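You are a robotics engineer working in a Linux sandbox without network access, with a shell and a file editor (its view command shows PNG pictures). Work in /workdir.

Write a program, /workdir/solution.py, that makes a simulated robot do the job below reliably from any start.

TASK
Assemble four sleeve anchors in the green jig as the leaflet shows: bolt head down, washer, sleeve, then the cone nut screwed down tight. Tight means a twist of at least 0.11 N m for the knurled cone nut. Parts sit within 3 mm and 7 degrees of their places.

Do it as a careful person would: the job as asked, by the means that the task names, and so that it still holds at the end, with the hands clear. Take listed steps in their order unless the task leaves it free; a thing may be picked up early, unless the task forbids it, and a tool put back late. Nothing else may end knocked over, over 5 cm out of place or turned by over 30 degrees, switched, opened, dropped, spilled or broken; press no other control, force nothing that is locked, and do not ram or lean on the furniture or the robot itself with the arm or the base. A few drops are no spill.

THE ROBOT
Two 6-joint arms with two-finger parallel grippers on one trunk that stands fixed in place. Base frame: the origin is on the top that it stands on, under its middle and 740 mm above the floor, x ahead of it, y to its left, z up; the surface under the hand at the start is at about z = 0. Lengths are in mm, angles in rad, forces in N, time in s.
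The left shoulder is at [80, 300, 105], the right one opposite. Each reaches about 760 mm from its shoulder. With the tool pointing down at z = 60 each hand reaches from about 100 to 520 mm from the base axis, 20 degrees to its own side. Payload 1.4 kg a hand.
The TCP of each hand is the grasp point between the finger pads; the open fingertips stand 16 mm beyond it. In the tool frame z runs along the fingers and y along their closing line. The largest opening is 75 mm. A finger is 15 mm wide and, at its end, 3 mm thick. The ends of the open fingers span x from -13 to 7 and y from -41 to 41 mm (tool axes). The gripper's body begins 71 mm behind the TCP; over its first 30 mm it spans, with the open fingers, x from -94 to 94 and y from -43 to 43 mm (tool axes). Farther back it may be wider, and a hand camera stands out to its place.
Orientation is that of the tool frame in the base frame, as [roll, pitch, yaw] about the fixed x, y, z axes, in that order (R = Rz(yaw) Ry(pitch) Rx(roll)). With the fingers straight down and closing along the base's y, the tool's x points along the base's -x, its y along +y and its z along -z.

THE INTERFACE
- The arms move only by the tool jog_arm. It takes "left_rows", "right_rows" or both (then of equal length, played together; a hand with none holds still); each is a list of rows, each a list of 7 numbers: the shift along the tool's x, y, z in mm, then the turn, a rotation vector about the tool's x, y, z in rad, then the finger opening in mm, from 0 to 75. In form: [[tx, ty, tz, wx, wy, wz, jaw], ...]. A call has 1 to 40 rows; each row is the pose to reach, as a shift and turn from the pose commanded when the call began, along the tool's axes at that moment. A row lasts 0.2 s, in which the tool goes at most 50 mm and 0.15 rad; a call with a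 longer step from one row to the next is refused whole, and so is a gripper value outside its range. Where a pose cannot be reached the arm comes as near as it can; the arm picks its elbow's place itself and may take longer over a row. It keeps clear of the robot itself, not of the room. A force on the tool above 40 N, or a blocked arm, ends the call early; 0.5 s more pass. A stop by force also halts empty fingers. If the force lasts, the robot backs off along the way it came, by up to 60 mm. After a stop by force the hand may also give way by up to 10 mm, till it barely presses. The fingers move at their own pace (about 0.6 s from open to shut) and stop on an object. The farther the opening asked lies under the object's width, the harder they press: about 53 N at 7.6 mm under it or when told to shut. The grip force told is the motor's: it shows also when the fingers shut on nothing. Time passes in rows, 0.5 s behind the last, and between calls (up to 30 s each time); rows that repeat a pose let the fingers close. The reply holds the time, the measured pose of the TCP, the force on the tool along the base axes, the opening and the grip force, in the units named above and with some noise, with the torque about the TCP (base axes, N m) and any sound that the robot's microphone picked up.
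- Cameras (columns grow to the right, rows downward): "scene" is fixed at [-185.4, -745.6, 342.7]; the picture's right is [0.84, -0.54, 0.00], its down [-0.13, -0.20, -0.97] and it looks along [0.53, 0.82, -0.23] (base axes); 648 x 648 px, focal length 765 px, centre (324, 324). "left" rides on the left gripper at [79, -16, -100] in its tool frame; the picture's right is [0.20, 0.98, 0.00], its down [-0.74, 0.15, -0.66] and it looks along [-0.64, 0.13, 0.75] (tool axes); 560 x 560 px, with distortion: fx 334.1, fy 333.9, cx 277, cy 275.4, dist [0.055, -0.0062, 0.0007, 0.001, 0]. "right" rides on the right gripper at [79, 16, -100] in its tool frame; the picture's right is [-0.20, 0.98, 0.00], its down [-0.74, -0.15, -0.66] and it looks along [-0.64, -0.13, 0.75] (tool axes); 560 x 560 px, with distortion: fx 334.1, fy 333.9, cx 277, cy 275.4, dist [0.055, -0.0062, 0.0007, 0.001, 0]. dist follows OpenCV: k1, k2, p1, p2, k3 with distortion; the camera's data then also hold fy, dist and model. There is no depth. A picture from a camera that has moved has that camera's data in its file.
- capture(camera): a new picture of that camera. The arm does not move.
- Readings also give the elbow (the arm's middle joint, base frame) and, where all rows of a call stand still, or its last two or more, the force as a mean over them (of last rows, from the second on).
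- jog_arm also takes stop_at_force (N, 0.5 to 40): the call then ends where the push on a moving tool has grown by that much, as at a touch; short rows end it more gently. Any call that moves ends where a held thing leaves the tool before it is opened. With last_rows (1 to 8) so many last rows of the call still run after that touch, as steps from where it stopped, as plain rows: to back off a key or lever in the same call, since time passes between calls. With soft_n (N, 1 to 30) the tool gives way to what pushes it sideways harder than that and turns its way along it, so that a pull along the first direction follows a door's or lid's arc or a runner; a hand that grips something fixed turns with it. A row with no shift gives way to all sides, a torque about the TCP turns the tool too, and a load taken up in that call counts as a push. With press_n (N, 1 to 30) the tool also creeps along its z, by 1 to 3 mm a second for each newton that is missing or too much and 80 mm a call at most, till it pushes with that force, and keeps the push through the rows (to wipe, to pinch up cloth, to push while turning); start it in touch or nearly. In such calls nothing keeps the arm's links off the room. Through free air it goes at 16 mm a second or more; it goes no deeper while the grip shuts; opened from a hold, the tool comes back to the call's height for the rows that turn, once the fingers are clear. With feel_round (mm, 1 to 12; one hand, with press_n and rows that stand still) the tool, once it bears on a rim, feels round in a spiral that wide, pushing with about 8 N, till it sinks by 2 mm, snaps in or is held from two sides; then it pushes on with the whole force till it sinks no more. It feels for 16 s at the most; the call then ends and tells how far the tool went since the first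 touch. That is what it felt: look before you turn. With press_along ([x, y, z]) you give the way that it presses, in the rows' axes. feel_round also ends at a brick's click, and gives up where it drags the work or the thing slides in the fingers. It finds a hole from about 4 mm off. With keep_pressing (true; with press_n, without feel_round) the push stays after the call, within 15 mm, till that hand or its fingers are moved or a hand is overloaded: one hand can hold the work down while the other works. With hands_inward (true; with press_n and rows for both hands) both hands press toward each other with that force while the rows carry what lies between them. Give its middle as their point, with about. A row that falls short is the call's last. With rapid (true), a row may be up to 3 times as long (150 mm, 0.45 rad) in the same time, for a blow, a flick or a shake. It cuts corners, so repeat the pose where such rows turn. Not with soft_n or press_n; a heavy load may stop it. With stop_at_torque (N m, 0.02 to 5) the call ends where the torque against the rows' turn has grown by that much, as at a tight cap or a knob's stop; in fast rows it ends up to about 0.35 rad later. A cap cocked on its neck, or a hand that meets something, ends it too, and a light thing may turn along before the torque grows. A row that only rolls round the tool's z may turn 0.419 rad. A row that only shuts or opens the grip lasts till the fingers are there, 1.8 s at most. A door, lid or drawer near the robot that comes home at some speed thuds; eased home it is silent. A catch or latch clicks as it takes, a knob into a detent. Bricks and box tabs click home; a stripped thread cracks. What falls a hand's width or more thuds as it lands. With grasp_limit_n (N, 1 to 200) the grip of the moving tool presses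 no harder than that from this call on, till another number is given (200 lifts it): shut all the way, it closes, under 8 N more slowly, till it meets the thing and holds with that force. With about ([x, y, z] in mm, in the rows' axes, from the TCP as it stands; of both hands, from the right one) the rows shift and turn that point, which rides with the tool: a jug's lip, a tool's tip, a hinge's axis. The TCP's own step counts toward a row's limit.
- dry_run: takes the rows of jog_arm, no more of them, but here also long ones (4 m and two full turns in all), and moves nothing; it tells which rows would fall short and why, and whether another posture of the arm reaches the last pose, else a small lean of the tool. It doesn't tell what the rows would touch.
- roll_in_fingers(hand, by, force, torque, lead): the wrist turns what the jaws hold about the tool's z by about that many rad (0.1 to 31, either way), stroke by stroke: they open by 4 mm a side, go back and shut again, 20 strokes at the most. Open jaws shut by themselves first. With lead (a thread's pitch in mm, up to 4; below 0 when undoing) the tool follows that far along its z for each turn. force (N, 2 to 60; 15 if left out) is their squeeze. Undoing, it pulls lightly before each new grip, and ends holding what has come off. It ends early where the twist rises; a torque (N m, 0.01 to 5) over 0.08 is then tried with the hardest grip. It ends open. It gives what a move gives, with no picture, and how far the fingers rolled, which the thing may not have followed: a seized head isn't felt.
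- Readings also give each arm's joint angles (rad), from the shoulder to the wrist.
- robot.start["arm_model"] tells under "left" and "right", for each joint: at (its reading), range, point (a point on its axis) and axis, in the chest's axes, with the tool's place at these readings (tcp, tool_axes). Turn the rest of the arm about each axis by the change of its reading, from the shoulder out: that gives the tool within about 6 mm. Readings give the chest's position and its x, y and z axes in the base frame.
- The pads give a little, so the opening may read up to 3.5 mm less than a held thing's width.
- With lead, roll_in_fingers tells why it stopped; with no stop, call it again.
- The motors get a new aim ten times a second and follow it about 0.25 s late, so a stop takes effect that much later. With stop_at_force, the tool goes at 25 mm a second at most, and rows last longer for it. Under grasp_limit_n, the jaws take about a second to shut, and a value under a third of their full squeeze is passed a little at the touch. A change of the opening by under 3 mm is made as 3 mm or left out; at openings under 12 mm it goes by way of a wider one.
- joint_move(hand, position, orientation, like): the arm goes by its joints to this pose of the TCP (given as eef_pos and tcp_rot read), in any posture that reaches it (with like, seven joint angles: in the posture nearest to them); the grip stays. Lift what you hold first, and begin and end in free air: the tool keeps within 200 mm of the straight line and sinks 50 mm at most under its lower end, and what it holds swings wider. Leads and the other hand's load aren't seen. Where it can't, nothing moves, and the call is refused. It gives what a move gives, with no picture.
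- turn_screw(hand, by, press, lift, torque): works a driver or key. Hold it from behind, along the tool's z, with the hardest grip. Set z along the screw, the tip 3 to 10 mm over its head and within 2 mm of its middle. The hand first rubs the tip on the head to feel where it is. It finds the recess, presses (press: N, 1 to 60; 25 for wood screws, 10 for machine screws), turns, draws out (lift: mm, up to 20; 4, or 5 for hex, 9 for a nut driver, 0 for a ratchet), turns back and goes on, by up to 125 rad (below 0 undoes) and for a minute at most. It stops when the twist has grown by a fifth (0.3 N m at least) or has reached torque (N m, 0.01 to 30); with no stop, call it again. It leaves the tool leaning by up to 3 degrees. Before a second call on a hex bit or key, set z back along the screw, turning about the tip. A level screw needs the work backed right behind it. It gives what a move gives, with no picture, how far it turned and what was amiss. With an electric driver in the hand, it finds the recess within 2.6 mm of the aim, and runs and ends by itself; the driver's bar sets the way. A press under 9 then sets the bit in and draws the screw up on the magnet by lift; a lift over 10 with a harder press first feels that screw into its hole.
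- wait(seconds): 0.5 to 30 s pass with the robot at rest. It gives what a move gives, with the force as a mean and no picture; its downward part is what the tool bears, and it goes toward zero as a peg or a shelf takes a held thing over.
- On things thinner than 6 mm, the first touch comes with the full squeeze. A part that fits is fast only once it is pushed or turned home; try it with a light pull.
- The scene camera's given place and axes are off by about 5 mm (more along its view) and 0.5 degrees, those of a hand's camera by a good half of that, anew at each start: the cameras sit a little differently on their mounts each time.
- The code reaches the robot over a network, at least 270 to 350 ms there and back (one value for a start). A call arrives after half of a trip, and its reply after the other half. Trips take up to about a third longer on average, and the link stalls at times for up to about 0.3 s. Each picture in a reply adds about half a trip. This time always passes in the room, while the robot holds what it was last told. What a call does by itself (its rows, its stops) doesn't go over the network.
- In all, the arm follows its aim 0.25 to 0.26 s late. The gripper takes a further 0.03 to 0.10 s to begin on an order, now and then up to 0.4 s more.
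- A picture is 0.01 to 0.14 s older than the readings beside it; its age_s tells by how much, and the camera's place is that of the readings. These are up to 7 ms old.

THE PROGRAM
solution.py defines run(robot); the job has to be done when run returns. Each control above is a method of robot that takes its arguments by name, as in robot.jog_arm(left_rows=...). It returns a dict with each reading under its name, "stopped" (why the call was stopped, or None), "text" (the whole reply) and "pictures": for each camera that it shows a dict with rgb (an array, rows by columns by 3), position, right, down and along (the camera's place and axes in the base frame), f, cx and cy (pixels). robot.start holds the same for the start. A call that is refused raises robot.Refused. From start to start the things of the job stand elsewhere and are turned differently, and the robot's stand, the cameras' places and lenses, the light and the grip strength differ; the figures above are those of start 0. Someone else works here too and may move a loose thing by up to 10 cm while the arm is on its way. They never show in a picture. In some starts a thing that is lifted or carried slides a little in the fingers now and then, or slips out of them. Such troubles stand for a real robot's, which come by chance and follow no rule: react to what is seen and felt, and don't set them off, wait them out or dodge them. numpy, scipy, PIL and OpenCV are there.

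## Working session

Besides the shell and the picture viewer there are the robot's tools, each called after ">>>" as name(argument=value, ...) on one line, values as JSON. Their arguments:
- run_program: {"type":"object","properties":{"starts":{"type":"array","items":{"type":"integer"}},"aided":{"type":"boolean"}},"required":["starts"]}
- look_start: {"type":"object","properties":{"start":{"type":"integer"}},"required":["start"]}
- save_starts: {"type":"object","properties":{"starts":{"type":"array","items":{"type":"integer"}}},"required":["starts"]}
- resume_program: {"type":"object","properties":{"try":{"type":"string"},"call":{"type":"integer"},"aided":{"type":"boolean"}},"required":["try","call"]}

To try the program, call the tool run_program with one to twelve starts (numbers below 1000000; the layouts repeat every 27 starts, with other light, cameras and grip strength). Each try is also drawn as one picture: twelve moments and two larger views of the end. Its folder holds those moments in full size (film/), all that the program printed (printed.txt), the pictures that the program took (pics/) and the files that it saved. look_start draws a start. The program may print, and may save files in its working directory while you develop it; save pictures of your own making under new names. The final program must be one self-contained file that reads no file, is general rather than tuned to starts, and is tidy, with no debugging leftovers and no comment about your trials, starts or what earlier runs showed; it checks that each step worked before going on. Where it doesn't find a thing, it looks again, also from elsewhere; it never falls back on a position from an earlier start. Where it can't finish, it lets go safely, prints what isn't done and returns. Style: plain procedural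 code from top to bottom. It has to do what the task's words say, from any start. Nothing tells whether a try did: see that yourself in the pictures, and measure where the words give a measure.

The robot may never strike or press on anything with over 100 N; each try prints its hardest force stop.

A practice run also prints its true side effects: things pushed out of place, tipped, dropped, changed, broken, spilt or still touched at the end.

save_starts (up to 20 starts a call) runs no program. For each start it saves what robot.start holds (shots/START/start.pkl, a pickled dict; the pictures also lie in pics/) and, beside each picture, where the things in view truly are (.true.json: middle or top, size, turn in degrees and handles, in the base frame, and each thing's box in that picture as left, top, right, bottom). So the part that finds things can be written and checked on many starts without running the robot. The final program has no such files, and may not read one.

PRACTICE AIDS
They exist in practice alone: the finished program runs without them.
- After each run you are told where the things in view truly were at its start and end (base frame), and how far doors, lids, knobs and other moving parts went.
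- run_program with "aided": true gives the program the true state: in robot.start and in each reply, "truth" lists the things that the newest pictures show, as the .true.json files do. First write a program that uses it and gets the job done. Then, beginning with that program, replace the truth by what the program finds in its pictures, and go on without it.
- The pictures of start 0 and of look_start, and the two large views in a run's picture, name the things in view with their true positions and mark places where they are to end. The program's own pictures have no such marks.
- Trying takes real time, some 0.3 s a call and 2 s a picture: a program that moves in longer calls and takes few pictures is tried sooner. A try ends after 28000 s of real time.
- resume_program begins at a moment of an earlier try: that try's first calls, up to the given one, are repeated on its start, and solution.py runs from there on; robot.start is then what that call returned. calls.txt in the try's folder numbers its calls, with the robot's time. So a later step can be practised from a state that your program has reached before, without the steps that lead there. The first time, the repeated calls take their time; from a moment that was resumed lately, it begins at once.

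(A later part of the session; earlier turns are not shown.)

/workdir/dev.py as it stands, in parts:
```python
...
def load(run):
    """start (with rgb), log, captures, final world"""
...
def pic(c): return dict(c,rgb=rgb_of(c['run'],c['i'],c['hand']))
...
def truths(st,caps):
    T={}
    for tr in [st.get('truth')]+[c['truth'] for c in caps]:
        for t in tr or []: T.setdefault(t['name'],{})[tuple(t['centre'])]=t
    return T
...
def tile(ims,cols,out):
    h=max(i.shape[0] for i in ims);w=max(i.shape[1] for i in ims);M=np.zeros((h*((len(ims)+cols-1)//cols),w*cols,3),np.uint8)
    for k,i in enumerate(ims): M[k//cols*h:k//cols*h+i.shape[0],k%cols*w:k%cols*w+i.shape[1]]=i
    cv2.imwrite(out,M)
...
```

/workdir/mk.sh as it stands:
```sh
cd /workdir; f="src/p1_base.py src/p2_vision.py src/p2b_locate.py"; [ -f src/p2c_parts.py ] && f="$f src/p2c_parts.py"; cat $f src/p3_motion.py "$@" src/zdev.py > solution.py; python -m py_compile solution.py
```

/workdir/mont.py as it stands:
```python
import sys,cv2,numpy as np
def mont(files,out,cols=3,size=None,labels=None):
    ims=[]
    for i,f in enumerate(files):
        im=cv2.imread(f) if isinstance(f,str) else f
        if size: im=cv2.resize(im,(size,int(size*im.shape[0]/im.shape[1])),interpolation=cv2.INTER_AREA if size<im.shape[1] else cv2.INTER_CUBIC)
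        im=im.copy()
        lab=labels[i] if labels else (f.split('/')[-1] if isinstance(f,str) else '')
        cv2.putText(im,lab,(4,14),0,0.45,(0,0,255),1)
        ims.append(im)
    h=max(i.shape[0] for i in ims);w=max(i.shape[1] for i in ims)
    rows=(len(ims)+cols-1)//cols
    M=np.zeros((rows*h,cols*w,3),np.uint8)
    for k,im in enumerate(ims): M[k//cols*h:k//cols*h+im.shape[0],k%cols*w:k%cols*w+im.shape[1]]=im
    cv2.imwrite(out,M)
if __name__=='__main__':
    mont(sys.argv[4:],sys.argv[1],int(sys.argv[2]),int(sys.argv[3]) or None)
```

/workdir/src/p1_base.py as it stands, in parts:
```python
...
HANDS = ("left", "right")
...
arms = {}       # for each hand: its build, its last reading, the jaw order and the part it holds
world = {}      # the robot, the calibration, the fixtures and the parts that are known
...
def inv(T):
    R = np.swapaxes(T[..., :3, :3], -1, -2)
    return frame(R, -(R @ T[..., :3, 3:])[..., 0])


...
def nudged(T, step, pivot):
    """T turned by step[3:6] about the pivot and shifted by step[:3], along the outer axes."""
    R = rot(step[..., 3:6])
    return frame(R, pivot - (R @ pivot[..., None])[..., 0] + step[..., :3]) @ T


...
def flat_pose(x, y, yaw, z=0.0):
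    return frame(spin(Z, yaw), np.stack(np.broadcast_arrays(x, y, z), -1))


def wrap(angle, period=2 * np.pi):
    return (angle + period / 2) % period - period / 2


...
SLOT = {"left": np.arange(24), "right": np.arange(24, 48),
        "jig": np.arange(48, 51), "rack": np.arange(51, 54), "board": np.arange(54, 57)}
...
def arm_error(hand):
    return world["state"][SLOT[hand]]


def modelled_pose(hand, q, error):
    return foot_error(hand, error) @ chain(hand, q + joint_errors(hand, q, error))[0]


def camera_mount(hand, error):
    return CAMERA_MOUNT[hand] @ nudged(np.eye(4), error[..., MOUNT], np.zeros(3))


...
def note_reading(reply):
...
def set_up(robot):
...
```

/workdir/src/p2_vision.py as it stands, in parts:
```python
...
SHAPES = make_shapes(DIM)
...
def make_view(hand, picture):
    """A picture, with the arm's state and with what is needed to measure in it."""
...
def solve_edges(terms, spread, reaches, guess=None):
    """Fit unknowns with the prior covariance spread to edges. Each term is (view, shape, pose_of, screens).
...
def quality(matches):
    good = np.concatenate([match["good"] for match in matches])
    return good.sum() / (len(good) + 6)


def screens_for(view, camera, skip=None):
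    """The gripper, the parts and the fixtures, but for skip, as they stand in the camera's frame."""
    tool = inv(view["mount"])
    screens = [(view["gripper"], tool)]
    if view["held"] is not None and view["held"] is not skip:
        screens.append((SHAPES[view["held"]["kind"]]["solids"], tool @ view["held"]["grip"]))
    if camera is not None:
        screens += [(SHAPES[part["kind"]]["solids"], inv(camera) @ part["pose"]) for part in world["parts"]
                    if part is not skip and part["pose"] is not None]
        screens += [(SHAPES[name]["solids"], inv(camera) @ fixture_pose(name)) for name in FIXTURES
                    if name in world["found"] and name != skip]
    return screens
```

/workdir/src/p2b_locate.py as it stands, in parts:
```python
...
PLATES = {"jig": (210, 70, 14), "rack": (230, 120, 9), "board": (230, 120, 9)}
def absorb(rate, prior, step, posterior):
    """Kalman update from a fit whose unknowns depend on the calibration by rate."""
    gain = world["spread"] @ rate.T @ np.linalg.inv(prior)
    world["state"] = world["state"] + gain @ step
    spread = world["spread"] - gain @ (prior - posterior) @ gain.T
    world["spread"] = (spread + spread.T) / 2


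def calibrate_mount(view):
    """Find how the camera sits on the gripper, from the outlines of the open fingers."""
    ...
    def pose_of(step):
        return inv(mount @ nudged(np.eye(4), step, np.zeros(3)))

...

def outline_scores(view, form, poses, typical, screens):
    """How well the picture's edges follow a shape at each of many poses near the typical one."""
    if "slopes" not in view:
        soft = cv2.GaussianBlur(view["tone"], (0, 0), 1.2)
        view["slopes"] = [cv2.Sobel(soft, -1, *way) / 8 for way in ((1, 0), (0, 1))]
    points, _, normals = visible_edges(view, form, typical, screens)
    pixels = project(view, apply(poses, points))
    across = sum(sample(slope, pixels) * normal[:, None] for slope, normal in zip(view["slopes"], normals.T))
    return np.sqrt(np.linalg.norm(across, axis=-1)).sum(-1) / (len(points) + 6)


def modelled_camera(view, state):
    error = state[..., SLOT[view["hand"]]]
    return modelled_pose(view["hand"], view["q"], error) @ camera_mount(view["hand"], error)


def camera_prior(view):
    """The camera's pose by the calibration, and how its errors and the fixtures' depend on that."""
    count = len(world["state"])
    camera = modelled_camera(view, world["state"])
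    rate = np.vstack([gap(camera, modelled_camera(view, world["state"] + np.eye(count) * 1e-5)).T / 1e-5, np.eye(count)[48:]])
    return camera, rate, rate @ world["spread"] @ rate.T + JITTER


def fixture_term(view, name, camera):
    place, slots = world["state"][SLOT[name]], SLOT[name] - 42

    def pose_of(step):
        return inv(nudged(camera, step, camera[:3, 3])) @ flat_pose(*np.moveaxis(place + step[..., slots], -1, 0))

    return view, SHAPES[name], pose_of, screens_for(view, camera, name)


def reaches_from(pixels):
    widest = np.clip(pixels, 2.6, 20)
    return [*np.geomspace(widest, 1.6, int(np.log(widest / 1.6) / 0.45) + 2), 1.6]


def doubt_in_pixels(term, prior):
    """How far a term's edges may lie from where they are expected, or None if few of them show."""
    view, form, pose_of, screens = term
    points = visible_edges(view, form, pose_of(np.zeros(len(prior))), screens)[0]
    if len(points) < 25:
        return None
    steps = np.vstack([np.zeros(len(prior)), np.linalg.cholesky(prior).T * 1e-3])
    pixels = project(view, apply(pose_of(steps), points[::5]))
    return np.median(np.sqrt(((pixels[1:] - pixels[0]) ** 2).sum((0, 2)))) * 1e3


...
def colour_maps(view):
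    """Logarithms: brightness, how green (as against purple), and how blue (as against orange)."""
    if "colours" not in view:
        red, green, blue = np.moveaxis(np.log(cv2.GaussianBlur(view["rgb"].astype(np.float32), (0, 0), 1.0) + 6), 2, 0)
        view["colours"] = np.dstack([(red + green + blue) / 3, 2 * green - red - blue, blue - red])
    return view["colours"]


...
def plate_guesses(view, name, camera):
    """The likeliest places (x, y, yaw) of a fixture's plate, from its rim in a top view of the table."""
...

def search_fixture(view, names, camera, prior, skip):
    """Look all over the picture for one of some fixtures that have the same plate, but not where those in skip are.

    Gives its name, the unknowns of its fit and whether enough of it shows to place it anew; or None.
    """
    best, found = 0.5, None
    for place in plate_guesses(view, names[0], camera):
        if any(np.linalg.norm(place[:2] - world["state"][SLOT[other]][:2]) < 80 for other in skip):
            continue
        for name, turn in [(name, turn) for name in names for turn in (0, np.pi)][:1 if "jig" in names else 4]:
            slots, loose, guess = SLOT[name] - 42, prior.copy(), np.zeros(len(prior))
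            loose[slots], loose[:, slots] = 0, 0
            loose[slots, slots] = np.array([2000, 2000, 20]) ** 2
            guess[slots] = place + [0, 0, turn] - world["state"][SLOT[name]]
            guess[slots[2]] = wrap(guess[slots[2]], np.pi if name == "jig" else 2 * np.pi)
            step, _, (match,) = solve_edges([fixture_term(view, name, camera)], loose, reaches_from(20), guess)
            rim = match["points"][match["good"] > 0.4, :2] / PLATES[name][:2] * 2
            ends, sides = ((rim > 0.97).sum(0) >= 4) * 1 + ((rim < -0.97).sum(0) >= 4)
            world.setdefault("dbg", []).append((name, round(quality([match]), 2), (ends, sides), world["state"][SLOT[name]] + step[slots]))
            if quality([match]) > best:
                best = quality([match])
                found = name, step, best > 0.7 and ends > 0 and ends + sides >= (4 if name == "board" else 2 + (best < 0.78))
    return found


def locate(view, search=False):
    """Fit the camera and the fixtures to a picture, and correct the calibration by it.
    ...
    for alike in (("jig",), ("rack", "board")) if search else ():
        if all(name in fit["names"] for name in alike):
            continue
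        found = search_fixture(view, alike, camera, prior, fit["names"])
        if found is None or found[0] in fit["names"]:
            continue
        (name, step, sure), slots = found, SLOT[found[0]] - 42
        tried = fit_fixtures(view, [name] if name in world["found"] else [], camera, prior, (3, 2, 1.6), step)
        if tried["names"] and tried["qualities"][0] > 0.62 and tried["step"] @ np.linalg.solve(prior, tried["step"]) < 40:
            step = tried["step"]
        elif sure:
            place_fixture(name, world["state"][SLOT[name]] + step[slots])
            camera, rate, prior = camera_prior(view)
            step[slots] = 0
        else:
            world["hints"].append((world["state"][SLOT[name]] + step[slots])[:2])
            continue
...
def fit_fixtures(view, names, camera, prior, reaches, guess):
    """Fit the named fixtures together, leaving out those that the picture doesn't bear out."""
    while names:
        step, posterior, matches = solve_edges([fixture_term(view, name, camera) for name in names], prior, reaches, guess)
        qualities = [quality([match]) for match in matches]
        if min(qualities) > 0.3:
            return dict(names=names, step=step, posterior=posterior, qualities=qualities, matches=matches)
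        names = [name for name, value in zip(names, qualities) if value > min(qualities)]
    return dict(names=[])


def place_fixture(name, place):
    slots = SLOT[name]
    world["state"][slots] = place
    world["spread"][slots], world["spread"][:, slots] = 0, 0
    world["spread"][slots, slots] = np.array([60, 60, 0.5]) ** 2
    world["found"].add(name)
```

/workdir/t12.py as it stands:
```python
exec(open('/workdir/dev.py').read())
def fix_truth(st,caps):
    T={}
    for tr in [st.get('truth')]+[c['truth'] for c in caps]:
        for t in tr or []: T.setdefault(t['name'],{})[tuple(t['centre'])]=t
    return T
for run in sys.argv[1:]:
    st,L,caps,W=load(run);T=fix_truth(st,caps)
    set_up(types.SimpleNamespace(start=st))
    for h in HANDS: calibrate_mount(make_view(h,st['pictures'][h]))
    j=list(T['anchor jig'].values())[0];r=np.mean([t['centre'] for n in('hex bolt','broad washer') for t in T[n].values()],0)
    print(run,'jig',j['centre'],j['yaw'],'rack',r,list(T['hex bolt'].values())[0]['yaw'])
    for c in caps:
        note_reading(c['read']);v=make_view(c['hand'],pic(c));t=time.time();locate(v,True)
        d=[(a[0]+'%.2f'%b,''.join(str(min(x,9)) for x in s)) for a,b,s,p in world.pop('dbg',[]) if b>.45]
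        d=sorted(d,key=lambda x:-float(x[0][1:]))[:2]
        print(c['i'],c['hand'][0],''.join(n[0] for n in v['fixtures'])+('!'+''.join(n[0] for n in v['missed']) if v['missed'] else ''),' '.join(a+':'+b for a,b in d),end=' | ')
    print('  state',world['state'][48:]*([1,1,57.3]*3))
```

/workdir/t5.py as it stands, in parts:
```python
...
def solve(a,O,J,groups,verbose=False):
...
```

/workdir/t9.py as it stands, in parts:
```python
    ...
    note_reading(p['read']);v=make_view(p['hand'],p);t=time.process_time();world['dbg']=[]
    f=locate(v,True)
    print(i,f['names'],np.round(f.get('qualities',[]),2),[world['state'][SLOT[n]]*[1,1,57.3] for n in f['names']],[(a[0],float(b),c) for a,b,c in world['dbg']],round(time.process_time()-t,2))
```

```bash
cd /workdir && python - <<'EOF'
s=open('src/p2b_locate.py').read()
a=s.index('def outline_scores');b=s.index('def modelled_camera');osc=s[a:b];s=s[:a]+s[b:]
s=s.replace("step, _, (match,) = solve_edges([fixture_term(view, name, camera)], loose, reaches_from(20), guess)","step, _, (match,) = best_fit([fixture_term(view, name, camera)], loose, reaches_from(20), guess)")
s=s.replace("step, posterior, matches = solve_edges([fixture_term(view, name, camera) for name in names], prior, reaches, guess)","step, posterior, matches = best_fit([fixture_term(view, name, camera) for name in names], prior, reaches, guess)")
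s=s.replace("if min(qualities) > 0.3:","if min(qualities) > 0.45:")
s=s.replace('tried["qualities"][0] > 0.62','tried["qualities"][0] > 0.68')
open('src/p2b_locate.py','w').write(s)
s=open('src/p2_vision.py').read()
s=s.replace('def screens_for(',osc+'''def best_fit(terms, spread, reaches, guess=None, rounds=3):
    """As solve_edges, but a fit that is only fair is tried again from the likeliest poses around it."""
    prior = np.linalg.inv(spread)

    def merit(fit):
        return sum(match["good"].sum() for match in fit[2]) - 0.3 * fit[0] @ prior @ fit[0]

    best = solve_edges(terms, spread, reaches, guess)
    for _ in range(rounds):
        if not 0.36 < quality(best[2]) < 0.8:
            break
        count = sum(len(match["good"]) for match in best[2])
        scatter = np.linalg.inv((np.linalg.inv(best[1]) - prior) * len(spread) ** 0.5 / count / 4 + prior)
        starts = best[0] + world["random"].normal(size=(400, len(spread))) @ np.linalg.cholesky((scatter + scatter.T) / 2).T
        scores = sum(outline_scores(view, form, pose_of(starts), pose_of(best[0]), screens) for view, form, pose_of, screens in terms)
        fit = max((solve_edges(terms, spread, (3.4, 2.4, 1.6, 1.6), start) for start in starts[np.argsort(-scores)[:2]]), key=merit)
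        if merit(fit) < merit(best) + 0.02 * count and quality(best[2]) > 0.66:
            break
        best = max(best, fit, key=merit)
    return best


def screens_for(''')
open('src/p2_vision.py','w').write(s)
s=open('t12.py').read()
s=s.replace("d=sorted(d,key=lambda x:-float(x[0][1:]))[:2]","d=sorted(d,key=lambda x:-float(x[0][1:]))[:1]").replace("locate(v,True)","f=locate(v,True)").replace("''.join(n[0] for n in v['fixtures'])+","''.join(n[0]+'%d'%(100*q) for n,q in zip(v['fixtures'],f.get('qualities',[])))+").replace("c['i'],c['hand'][0],","str(c['i'])+c['hand'][0],")
open('t12.py','w').write(s)
EOF
export OMP_NUM_THREADS=1; time (python t12.py 009_start{0,1,4,5,6,7} > /tmp/a.txt &  python t12.py 009_start{8,9,10,11,15,22} > /tmp/b.txt; wait); cat /tmp/a.txt /tmp/b.txt
```

```text
009_start0 jig [191.0, 95.0, 14.0] 173.0 rack [260.62 287.75  37.5 ] -94.0
2l r81 r0.81:21 | 5l j75r70 j0.76:12 | 7l j77r68  | 10l r73  | 12l j78r71  | 15l j79r69 b0.53:12 | 17l j79r73  | 20l j62r70  | 22l r79  | 25r b77 b0.77:22 | 27r j87b72 j0.88:12 | 30r b66  | 32r j86r82b66  | 35r b65 j0.48:11 | 38r b67  | 41r b71  | 43r j79r81b65  | 46r j82r81  | 49r j78r77!b  | 51r b66  | 54r b76  |   state [ 195.01   91.85   -7.73  265.74  284.42  -94.54  262.31 -233.04  -90.41]
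009_start1 jig [217.0, 129.0, 14.0] -115.0 rack [267.75 375.    37.5 ] -93.0
2l j85r86 j0.87:12 | 5l j82r78 j0.83:12 | 7l j77r80 b0.75:12 | 10l r80 b0.46:11 | 12l j79r84 r0.47:11 | 16l j77r78  | 18l j81r83  | 21l j75r79  | 23l j82r84  | 26r  b0.72:12 | 28r b72!j b0.73:22 | 31r b76 b0.77:12 | 33r b77j82!r j0.83:21 | 36r b79  | 39r j81b76  | 41r b69  | 44r j84b76  | 46r j77r79b81  | 49r j79r80b79  | 52r b68 b0.54:22 | 54r b65  |   state [ 217.66  128.92   65.46  266.98  375.12  -92.24  259.47 -123.17  -90.84]
009_start4 jig [257.0, 157.0, 14.0] 41.0 rack [264.   398.38  37.5 ] -73.0
2l r90 r0.90:21 | 5l j83r82 j0.88:22 | 7l j82r86 b0.78:12 | 10l r88  | 12l j83r64  | 16l j83r85 r0.47:11 | 18l j81r86 b0.59:11 | 21l j82  | 24l j89r88  | 26r  b0.74:12 | 29r b79 b0.80:22 | 31r !b  | 34r j85b68!r j0.86:22 | 36r b81  | 39r j78b70  | 41r b79  | 44r j86b67  | 47r j86r86  | 49r j84r79b62  | 52r b65  | 55r b80  |   state [ 251.26  162.06   41.93  253.91  403.7   -71.41  259.86 -124.42  -88.95]
009_start5 jig [265.0, 60.0, 14.0] 38.0 rack [239.12 298.88  37.5 ] -73.0
2l r87 r0.87:21 | 5l j89r81 j0.90:22 | 7l j79r83 b0.73:11 | 10l r74  | 13l j84  | 16l j83r80  | 18l j84r82 b0.79:11 | 21l j79r83  | 23l r84 b0.52:11 | 26r b81 b0.81:22 | 28r b71!j b0.70:22 | 31r b77  | 33r b67j80r79 j0.82:22 | 36r b71 j0.52:01 | 39r j79b78  | 41r b77  | 44r j86b72  | 47r j80r88  | 49r j79r84b63  | 52r j83b73 b0.55:11 | 54r b75  |   state [ 260.36   60.86   38.6   233.17  299.88  -72.91  256.67 -229.01  -89.71]
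009_start6 jig [247.0, 140.0, 14.0] -80.0 rack [239.75 395.5   37.5 ] -71.0
2l j69r89 r0.90:21 | 5l j85r80 j0.85:12 | 7l j81r87 b0.83:12 | 10l r89  | 12l j88 b0.78:12 | 16l j83r82  | 18l j84r84  | 21l j92r80  | 23l r89  | 26r  b0.79:12 | 28r b83!j j0.89:12 | 31r !b  | 33r j86b81!r j0.87:22 | 36r b68  | 39r j65b82  | 41r j81b81  | 44r j88b85  | 47r j82r83  | 49r j89r87b69  | 52r b76  | 54r b79  |   state [ 262.77  138.85  -80.26  257.89  395.02  -71.46  273.22 -131.33  -90.52]
009_start7 jig [241.0, 161.0, 14.0] 2.0 rack [246.5  390.12  37.5 ] -77.0
2l j84r89 r0.89:21 | 5l j80r79 j0.81:12 | 7l j82r88 b0.81:12 | 10l r89  | 12l j83r72 r0.66:11 | 16l j86r82  | 19l j84r86  | 21l j86r69  | 24l j71r88  | 26r  b0.75:12 | 29r j74b68 b0.74:22 | 31r !b  | 34r b63j80!r j0.81:12 | 36r b72  | 39r j70b69  | 41r b81  | 44r j82b54!r  | 47r j82r81  | 49r j81r79b50  | 52r b65  | 54r b76  |   state [ 253.41  160.33    1.97  259.33  389.81  -76.67  271.29 -129.7   -90.18]
009_start8 jig [235.0, 225.0, 14.0] -90.0 rack [279.62 497.88  37.5 ] -98.0
2l j90r88 j0.90:22 | 5l j84!r j0.85:22 | 7l j85b73 b0.74:22 | 10l j79r77  | 12l j86b63  | 15l j83r84  | 17l j84r77!b r0.50:11 | 20l j87  | 22l j88r87  | 25r b79 b0.80:12 | 27r b78!j j0.66:11 | 30r !b  | 32r j83b74  | 35r b79  | 38r j82b72  | 40r j83b67  | 43r j82r61b64  | 45r j86b72  | 48r j81r59b64  | 50r b77 b0.56:11 | 53r b60  |   state [219.36 228.06 -88.84 258.66 502.04 -97.18 249.03 -25.29 -88.78]
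009_start9 jig [200.0, 56.0, 14.0] -172.0 rack [285.75 268.25  37.5 ] -83.0
2l r85 r0.86:21 | 5l j85r87 r0.88:21 | 7l j82r75  | 10l r81  | 12l r81  | 15l r88  | 17r b85 b0.85:22 | 20r j90b83!r j0.90:12 | 22r b81  | 25r j90r85b72  | 27r b73 j0.53:11 | 30r j85b71  | 32r b75 j0.85:01 | 35r b69  | 37r b84  |   state [ 202.36   56.42    8.09  287.37  269.55  -82.99  263.24 -228.95  -89.85]
009_start10 jig [236.0, 163.0, 14.0] -172.0 rack [245.88 503.    37.5 ] -97.0
2l j87r86 j0.88:12 | 5l j81 j0.81:12 | 7l j85b72 b0.79:22 | 10l r83  | 12l j84b73  | 15l j81r78  | 17l j82r64b63  | 20l j84b82  | 22l j83r85  | 25r b82 b0.85:11 | 27r b76  | 30r   | 32r j90b80  | 35r b67  | 38r j86b75  | 40r j87b76  | 43r j84b84  | 45r j92r83b67  | 48r j81r70b73  | 51r j79b65 b0.48:21 | 53r b59  |   state [240.07 162.43   6.97 254.13 503.26 -97.68 261.74 -30.98 -90.79]
009_start11 jig [192.0, 191.0, 14.0] 109.0 rack [258.88 445.25  37.5 ] -86.0
2l r90 r0.91:21 | 5l j89!r j0.90:22 | 7l j87b73!r j0.88:12 | 10l r89  | 12l r77 r0.47:22 | 15l j91r87  | 17r b82 b0.82:12 | 20r b76 b0.77:22 | 22r b83  | 25r j80r76b72  | 27r b72  | 31r j79b67  | 33r b73  | 36r b68  | 38r b81  |   state [190.78 189.52 -71.78 259.78 443.38 -86.17 256.91 -81.92 -90.49]
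009_start15 jig [230.0, -12.0, 14.0] 150.0 rack [254.25 268.5   37.5 ] -68.0
2l r84 r0.84:21 | 5l r82 r0.82:11 | 7l r79j79 j0.79:22 | 10l r70  | 12l r80  | 15l r84 j0.50:01 | 17r j54b85 b0.85:22 | 20r b82!j j0.91:12 | 22r b73  | 25r b76j85!r j0.85:22 | 27r b79  | 30r j87b66  | 32r j86b68  | 35r j84b72  | 38r j88r90!b r0.91:21 | 40r j84r87b69  | 43r j83b69  | 45r b76  |   state [ 216.67  -19.43  -31.44  245.77  261.22  -69.39  242.43 -237.95  -90.98]
009_start22 jig [260.0, 146.0, 14.0] 49.0 rack [272.75 391.12  37.5 ] -72.0
2l j69r83 r0.83:21 | 5l j83!r j0.83:22 | 7l j79r79 b0.77:12 | 10l r84 b0.47:11 | 12l j79r48 b0.77:12 | 16l j78r71 r0.50:11 | 18l j79r83  | 21l j79r59  | 24l j75r80  | 26r  b0.76:12 | 29r b74 b0.74:22 | 31r b73 b0.75:12 | 34r j85b69 j0.85:22 | 37r b72  | 40r j71b64  | 42r b69  | 45r j83b57 b0.66:11 | 47r j83r64b57  | 49r j80r73b73  | 52r b72  | 55r b68 b0.50:11 |   state [ 251.86  149.02   48.97  264.68  394.62  -72.34  251.25 -126.99  -90.15]
real	2m50.427s
user	5m20.948s
sys	0m0.519s
```

```bash
cd /workdir && python - <<'EOF'
s=open('src/p2b_locate.py').read()
old=s[s.index('def fixture_term'):s.index('def reaches_from')]
new='''def fixture_term(view, name, camera, centre=0.0):
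    """The unknowns are the errors of the camera's pose and of the fixtures' places, counted from centre."""
    place, slots = world["state"][SLOT[name]], SLOT[name] - 42

    def pose_of(step):
        step = step + centre
        return inv(nudged(camera, step, camera[:3, 3])) @ flat_pose(*np.moveaxis(place + step[..., slots], -1, 0))

    return view, SHAPES[name], pose_of, screens_for(view, camera, name)


'''
s=s.replace(old,new)
a=s.index('def search_fixture');b=s.index('def place_fixture')
s=s[:a]+'''def search_fixture(view, names, camera, fit):
    """Look all over the picture for one of some fixtures that have the same plate, given the fit so far.

    Gives its name, the unknowns of its fit and whether enough of it shows to place it anew; or None.
    """
    best, found = 0.5, None
    for place in plate_guesses(view, names[0], nudged(camera, fit["step"], camera[:3, 3])):
        if best > 0.76 or any(np.linalg.norm(place[:2] - world["state"][SLOT[other]][:2]) < 80 for other in fit["names"]):
            continue
        for name, turn in [(name, turn) for name in names for turn in (0, np.pi)][:1 if "jig" in names else 4]:
            slots, loose, centre = SLOT[name] - 42, fit["posterior"].copy(), fit["step"].copy()
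            loose[slots], loose[:, slots] = 0, 0
            loose[slots, slots] = np.array([60, 60, 0.5]) ** 2
            centre[slots] = place + [0, 0, turn] - world["state"][SLOT[name]]
            centre[slots[2]] = wrap(centre[slots[2]], np.pi if name == "jig" else 2 * np.pi)
            step, _, (match,) = best_fit([fixture_term(view, name, camera, centre)], loose, reaches_from(20))
            rim = match["points"][match["good"] > 0.4, :2] / PLATES[name][:2] * 2
            ends, sides = ((rim > 0.97).sum(0) >= 4) * 1 + ((rim < -0.97).sum(0) >= 4)
            world.setdefault("dbg", []).append((name, round(quality([match]), 2), (ends, sides), 0))
            if quality([match]) > best:
                best = quality([match])
                found = name, centre + step, best > 0.72 and ends > 0 and ends + sides >= (4 if name == "board" else 2 + (best < 0.78))
    return found


def fit_fixtures(view, names, camera, prior, guess):
    """Fit the named fixtures together. Gives None unless the picture bears them all out."""
    step, posterior, matches = solve_edges([fixture_term(view, name, camera) for name in names], prior, (2.4, 1.6, 1.6), guess)
    qualities = [quality([match]) for match in matches]
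    if min(qualities) > 0.45 and step @ np.linalg.solve(prior, step) < 60:
        return dict(names=names, step=step, posterior=posterior, qualities=qualities)
    return None


def locate(view, search=False):
    """Fit the camera and the fixtures to a picture, and correct the calibration by it.

    With search, fixtures that are unknown or not where they were are looked for all over the picture.
    """
    hand = view["hand"]
    view["mount"] = camera_mount(hand, arm_error(hand))
    camera, rate, prior = camera_prior(view)
    fit, due = dict(names=[], step=np.zeros(len(prior)), posterior=prior, qualities=[]), []
    shown = {name: doubt_in_pixels(fixture_term(view, name, camera), prior) for name in sorted(world["found"])}
    for name in sorted(shown, key=lambda name: -shown[name][0] / (shown[name][1] + 2)):
        term = fixture_term(view, name, camera, fit["step"])
        count, doubt = doubt_in_pixels(term, fit["posterior"])
        if count >= (25 if fit["names"] else 50):
            due.append(name)
            step, _, matches = best_fit([term], fit["posterior"], reaches_from(2.5 * doubt))
            if quality(matches) > np.interp(doubt, [1.5, 4, 12], [0.45, 0.66, 0.76]):
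                fit = fit_fixtures(view, fit["names"] + [name], camera, prior, fit["step"] + step) or fit
    for alike in (("jig",), ("rack", "board")) if search else ():
        found = None if all(name in fit["names"] for name in alike) else search_fixture(view, alike, camera, fit)
        if found is None or found[0] in fit["names"]:
            continue
        (name, step, sure), slots = found, SLOT[found[0]] - 42
        tried = fit_fixtures(view, fit["names"] + [name], camera, prior, step) if name in world["found"] else None
        if tried is not None and tried["qualities"][-1] > 0.68:
            fit = tried
        elif sure:
            place_fixture(name, world["state"][SLOT[name]] + step[slots])
            camera, rate, prior = camera_prior(view)
            step[slots] = 0
            fit = fit_fixtures(view, fit["names"] + [name], camera, prior, step) or dict(names=[], step=0 * step, posterior=prior)
        else:
            world["hints"].append((world["state"][SLOT[name]] + step[slots])[:2])
    absorb(rate, prior, fit["step"], fit["posterior"])
    view.update(pose=nudged(camera, fit["step"], camera[:3, 3]), mount=camera_mount(hand, arm_error(hand)),
                fixtures=fit["names"], missed=[name for name in due if name not in fit["names"]], doubt=fit["posterior"][:6, :6])
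    arms[hand]["fix"] = inv(modelled_pose(hand, view["q"], arm_error(hand))) @ view["pose"] @ inv(view["mount"])
    return fit


'''+s[b:]
s=s.replace('''    """How far a term's edges may lie from where they are expected, or None if few of them show."""''','''    """How many points of a term's edges show, and how far they may lie from where they are expected."""''')
s=s.replace('''    if len(points) < 25:
        return None
''','''    if len(points) == 0:
        return 0, 0.0
''').replace("    return np.median(np.sqrt(((pixels[1:]","    return len(points), np.median(np.sqrt(((pixels[1:]")
open('src/p2b_locate.py','w').write(s)
EOF
export OMP_NUM_THREADS=1; time (python t12.py 009_start{0,1,4,5,6,7} > /tmp/a.txt &  python t12.py 009_start{8,9,10,11,15,22} > /tmp/b.txt; wait); cat /tmp/a.txt /tmp/b.txt | sed 's/ [jrb]0\.[0-9]*:[0-9]*//g'
```

```text
009_start0 jig [191.0, 95.0, 14.0] 173.0 rack [260.62 287.75  37.5 ] -94.0
2l r81 | 5l j76r70 | 7l j77r68  | 10l r74  | 12l j79r69  | 15l j79r69 | 17l j79r73  | 20l r70j63  | 22l r79  | 25r b77 | 27r b72j87  | 30r b66  | 32r j86b66r82  | 35r b65 | 38r b67  | 41r b70  | 43r j79r81b65  | 46r j82r81  | 49r j78r77!b  | 51r b66  | 54r b76  |   state [ 195.03   91.84   -7.73  265.76  284.4   -94.54  262.31 -233.07  -90.41]
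009_start1 jig [217.0, 129.0, 14.0] -115.0 rack [267.75 375.    37.5 ] -93.0
2l j85r86 | 5l j82r78 | 7l j77r80 | 10l r80  | 12l j79r83  | 16l j76r78  | 18l j81r83  | 21l   | 23l r84j82  | 26r  | 28r b73!j | 31r b76  | 33r b77j82r68  | 36r b79  | 39r b76j81  | 41r b68  | 44r j83b77  | 46r j77r79b82  | 49r j78r80b78  | 52r b69 | 54r b68  |   state [ 217.83  128.81   65.4   267.39  374.95  -92.29  259.47 -123.37  -90.91]
009_start4 jig [257.0, 157.0, 14.0] 41.0 rack [264.   398.38  37.5 ] -73.0
2l r90 | 5l r82j88 | 7l j82r86 | 10l r88  | 12l j83r65  | 16l j83r85 | 18l j80r86 | 21l j83  | 24l r88j89  | 26r  | 29r b79 | 31r !b  | 34r j86r67!b | 36r b82  | 39r b70j79  | 41r b79  | 44r j86b77  | 47r j86r87  | 49r j84b63r79  | 52r b66  | 55r b80 |   state [ 251.28  162.07   41.9   253.98  403.69  -71.42  259.84 -124.56  -88.95]
009_start5 jig [265.0, 60.0, 14.0] 38.0 rack [239.12 298.88  37.5 ] -73.0
2l r87 | 5l r82j89 | 7l j79r83 | 10l r74  | 13l j84  | 16l j83r80  | 18l j84r82 | 21l j78r83  | 23l r84 | 26r b81 | 28r b71j90 | 31r b77  | 33r j80r76b68  | 36r b70 | 39r b77j79  | 41r b77  | 44r j86b72  | 47r j80r88  | 49r j79r84b62  | 52r b73j83 | 54r b75  |   state [ 260.34   60.74   38.57  233.25  299.78  -72.93  256.48 -229.03  -89.75]
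009_start6 jig [247.0, 140.0, 14.0] -80.0 rack [239.75 395.5   37.5 ] -71.0
2l j87r89 | 5l j85r81  | 7l j81r87 | 10l r89  | 12l j88 | 16l j83r83  | 18l j84r85  | 21l j92r79  | 23l r89  | 26r  | 28r j88b83 | 31r b81  | 33r j86b79r69  | 36r b67  | 39r b83j72  | 41r b82j81  | 44r j87b86  | 47r j82r83  | 49r j89r87b67  | 52r b76  | 54r b79  |   state [ 262.91  138.95  -80.17  257.71  395.08  -71.41  273.62 -130.95  -90.46]
009_start7 jig [241.0, 161.0, 14.0] 2.0 rack [246.5  390.12  37.5 ] -77.0
2l j85r89 | 5l j81r79  | 7l j81r88 | 10l r89  | 12l j83r73 | 16l j85r82  | 19l j84r86 | 21l j86r70  | 24l r88j72  | 26r  | 29r j74b73 | 31r !b  | 34r j80b63r58  | 36r b71  | 39r b70j71  | 41r b81  | 44r j82b59r56  | 47r j82r81  | 49r j81r78b59  | 52r b65  | 54r b77  |   state [ 253.42  160.71    1.94  259.4   390.18  -76.69  271.96 -129.71  -90.04]
009_start8 jig [235.0, 225.0, 14.0] -90.0 rack [279.62 497.88  37.5 ] -98.0
2l j90r88 | 5l j84r74 | 7l j85b73 | 10l r77j81  | 12l j86b64  | 15l j83r84  | 17l j84r77!b | 20l   | 22l r87j88  | 25r b79  | 27r b78j56  | 30r   | 32r b75j82  | 35r b79  | 38r j82b72  | 40r b67j83  | 43r j82b64r62  | 45r j86b70  | 48r j81r60b63  | 50r b77 | 53r   |   state [219.39 228.06 -88.84 258.7  502.1  -97.18 249.04 -25.31 -88.79]
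009_start9 jig [200.0, 56.0, 14.0] -172.0 rack [285.75 268.25  37.5 ] -83.0
2l r85 | 5l r87j85 | 7l j82r75  | 10l r81  | 12l r81  | 15l r88  | 17r b85 | 20r b83j90r78  | 22r b81  | 25r j90r85b72  | 27r b74 | 30r b73j85  | 32r b75 | 35r b68 | 37r b84  |   state [ 202.4    56.46    8.09  287.34  269.64  -82.97  263.34 -228.91  -89.84]
009_start10 jig [236.0, 163.0, 14.0] -172.0 rack [245.88 503.    37.5 ] -97.0
2l j87r86 | 5l j81r62 | 7l j85b78 | 10l r83  | 12l j84b71  | 15l j81r78  | 17l j82b54r66  | 20l j84b79  | 22l r86j83  | 25r b82  | 27r b76  | 30r   | 32r b70j89  | 35r b64  | 38r j85b74  | 40r b76j87  | 43r j83b83 | 45r j92r83b56  | 48r j81b73r70  | 51r b64j79  | 53r   |   state [240.44 162.1    6.77 255.56 502.8  -97.86 261.55 -31.59 -90.94]
009_start11 jig [192.0, 191.0, 14.0] 109.0 rack [258.88 445.25  37.5 ] -86.0
2l j73r90 | 5l j88r88 | 7l j87r80b79 | 10l r89  | 12l  | 15l r87j90  | 17r b82 | 20r b76  | 22r   | 25r b73j80r75  | 27r b72  | 31r b71j80  | 33r b73  | 36r b69  | 38r b81  |   state [191.1  189.65 -71.84 259.84 443.75 -86.14 257.24 -81.94 -90.59]
009_start15 jig [230.0, -12.0, 14.0] 150.0 rack [254.25 268.5   37.5 ] -68.0
2l r83 | 5l r83j85 | 7l j79r77 | 10l r69  | 12l r80  | 15l r84  | 17r j85b85 | 20r b82j91  | 22r b74  | 25r j85b76r86  | 27r b79  | 30r b72j88  | 32r b73j87  | 35r j84b77  | 38r j87r91b66  | 40r j84b75r85  | 43r b72j83  | 45r b76  |   state [ 209.48  -16.27  -31.04  236.43  264.43  -69.    237.88 -234.39  -90.52]
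009_start22 jig [260.0, 146.0, 14.0] 49.0 rack [272.75 391.12  37.5 ] -72.0
2l r83 | 5l r74j83 | 7l j80r80 | 10l r84 | 12l j79r53  | 16l j78r72 | 18l j79r82  | 21l j78r61  | 24l r79j76  | 26r  | 29r b75 | 31r b73 | 34r b69j85  | 37r b72  | 40r b71j75  | 42r b68  | 45r j83b60  | 47r j83b60r64  | 49r j80b60r69  | 52r b65  | 55r b69 |   state [ 252.32  147.74   48.71  266.24  393.16  -72.65  250.09 -127.02  -90.46]
real	2m39.573s
user	4m54.802s
sys	0m0.964s
```

```bash
cd /workdir
cat > t14.py <<'EOF'
exec(open('/workdir/dev.py').read())
for run in sys.argv[1:]:
    st,L,caps,W=load(run)
    set_up(types.SimpleNamespace(start=st))
    for h in HANDS: calibrate_mount(make_view(h,st['pictures'][h]))
    for c in caps:
        note_reading(c['read']);v=make_view(c['hand'],pic(c));locate(v,len(world['found'])<3)
    keep=copy.deepcopy((world['state'],world['spread']));out=[]
    for c in caps:
        note_reading(c['read']);v=make_view(c['hand'],pic(c));locate(v);world['state'],world['spread']=copy.deepcopy(keep)
        out.append({k:v[k] for k in('pose','mount','fixtures','missed','doubt')})
    world.pop('robot');pickle.dump((world,arms,out),open(f'v/cache_{run}.pkl','wb'))
EOF
cat >> dev.py <<'EOF'
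def cached(run):
    st,L,caps,W=load(run);w,a,out=pickle.load(open(f'/workdir/v/cache_{run}.pkl','rb'));world.clear();world.update(w);arms.clear();arms.update(a);V=[]
    for c,o in zip(caps,out):
        note_reading(c['read']);v=make_view(c['hand'],pic(c));v.update(o,i=c['i']);V.append(v)
    return V,truths(st,caps)
EOF
export OMP_NUM_THREADS=1; time (python t14.py 009_start{0,1,4,5,6,7} &  python t14.py 009_start{8,9,10,11,15,22}; wait)
python - <<'EOF'
import glob,json,collections
C=collections.Counter()
for f in glob.glob('/workdir/shots/*/pics/*scene.true.json')+glob.glob('/workdir/shots/*/pics/*right.true.json'):
    d=json.load(open(f));d=d if isinstance(d,list) else d.get('things',d)
    for t in d:
        if 'nut' in t['name'] and 'board' not in t['name'] or t['name']=='anchor sleeve': C[t['name'],t.get('tilt'),tuple(t['foot_top_z'])]+=1
print(C)
exec(open('/workdir/dev.py').read())
ims=[]
for run,i in (('009_start22',29),('009_start22',16),('009_start0',25),('009_start1',41),('009_start8',27)):
    V,T=cached(run);v=[v for v in V if v['i']==i][0];c=colour_maps(v)[:280]
    g=lambda a,lo,hi: cv2.applyColorMap(np.uint8(np.clip((a-lo)/(hi-lo),0,1)*255),cv2.COLORMAP_TURBO)
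    ims+=[v['rgb'][:280,:,::-1],g(c[...,1],-.3,.7),g(c[...,2],-1.6,.4)]
tile(ims,3,'/workdir/v/a.png')
EOF
```

```text
Counter({('anchor sleeve', 0, (12.0, 70.0)): 150, ('knurled cone nut', 0, (12.0, 32.0)): 138, ('anchor sleeve', 0, (0.0, 58.0)): 70, ('knurled cone nut', 0, (0.0, 20.0)): 46, ('anchor sleeve', 90, (-3.0, 20.0)): 34, ('anchor sleeve', 90, (-4.0, 21.0)): 30, ('knurled cone nut', 90, (0.0, 18.0)): 28, ('knurled cone nut', 90, (-3.0, 21.0)): 20, ('anchor sleeve', 90, (0.0, 17.0)): 18, ('knurled cone nut', 90, (-4.0, 22.0)): 16})
real	1m50.738s
user	3m1.579s
sys	0m0.841s
```

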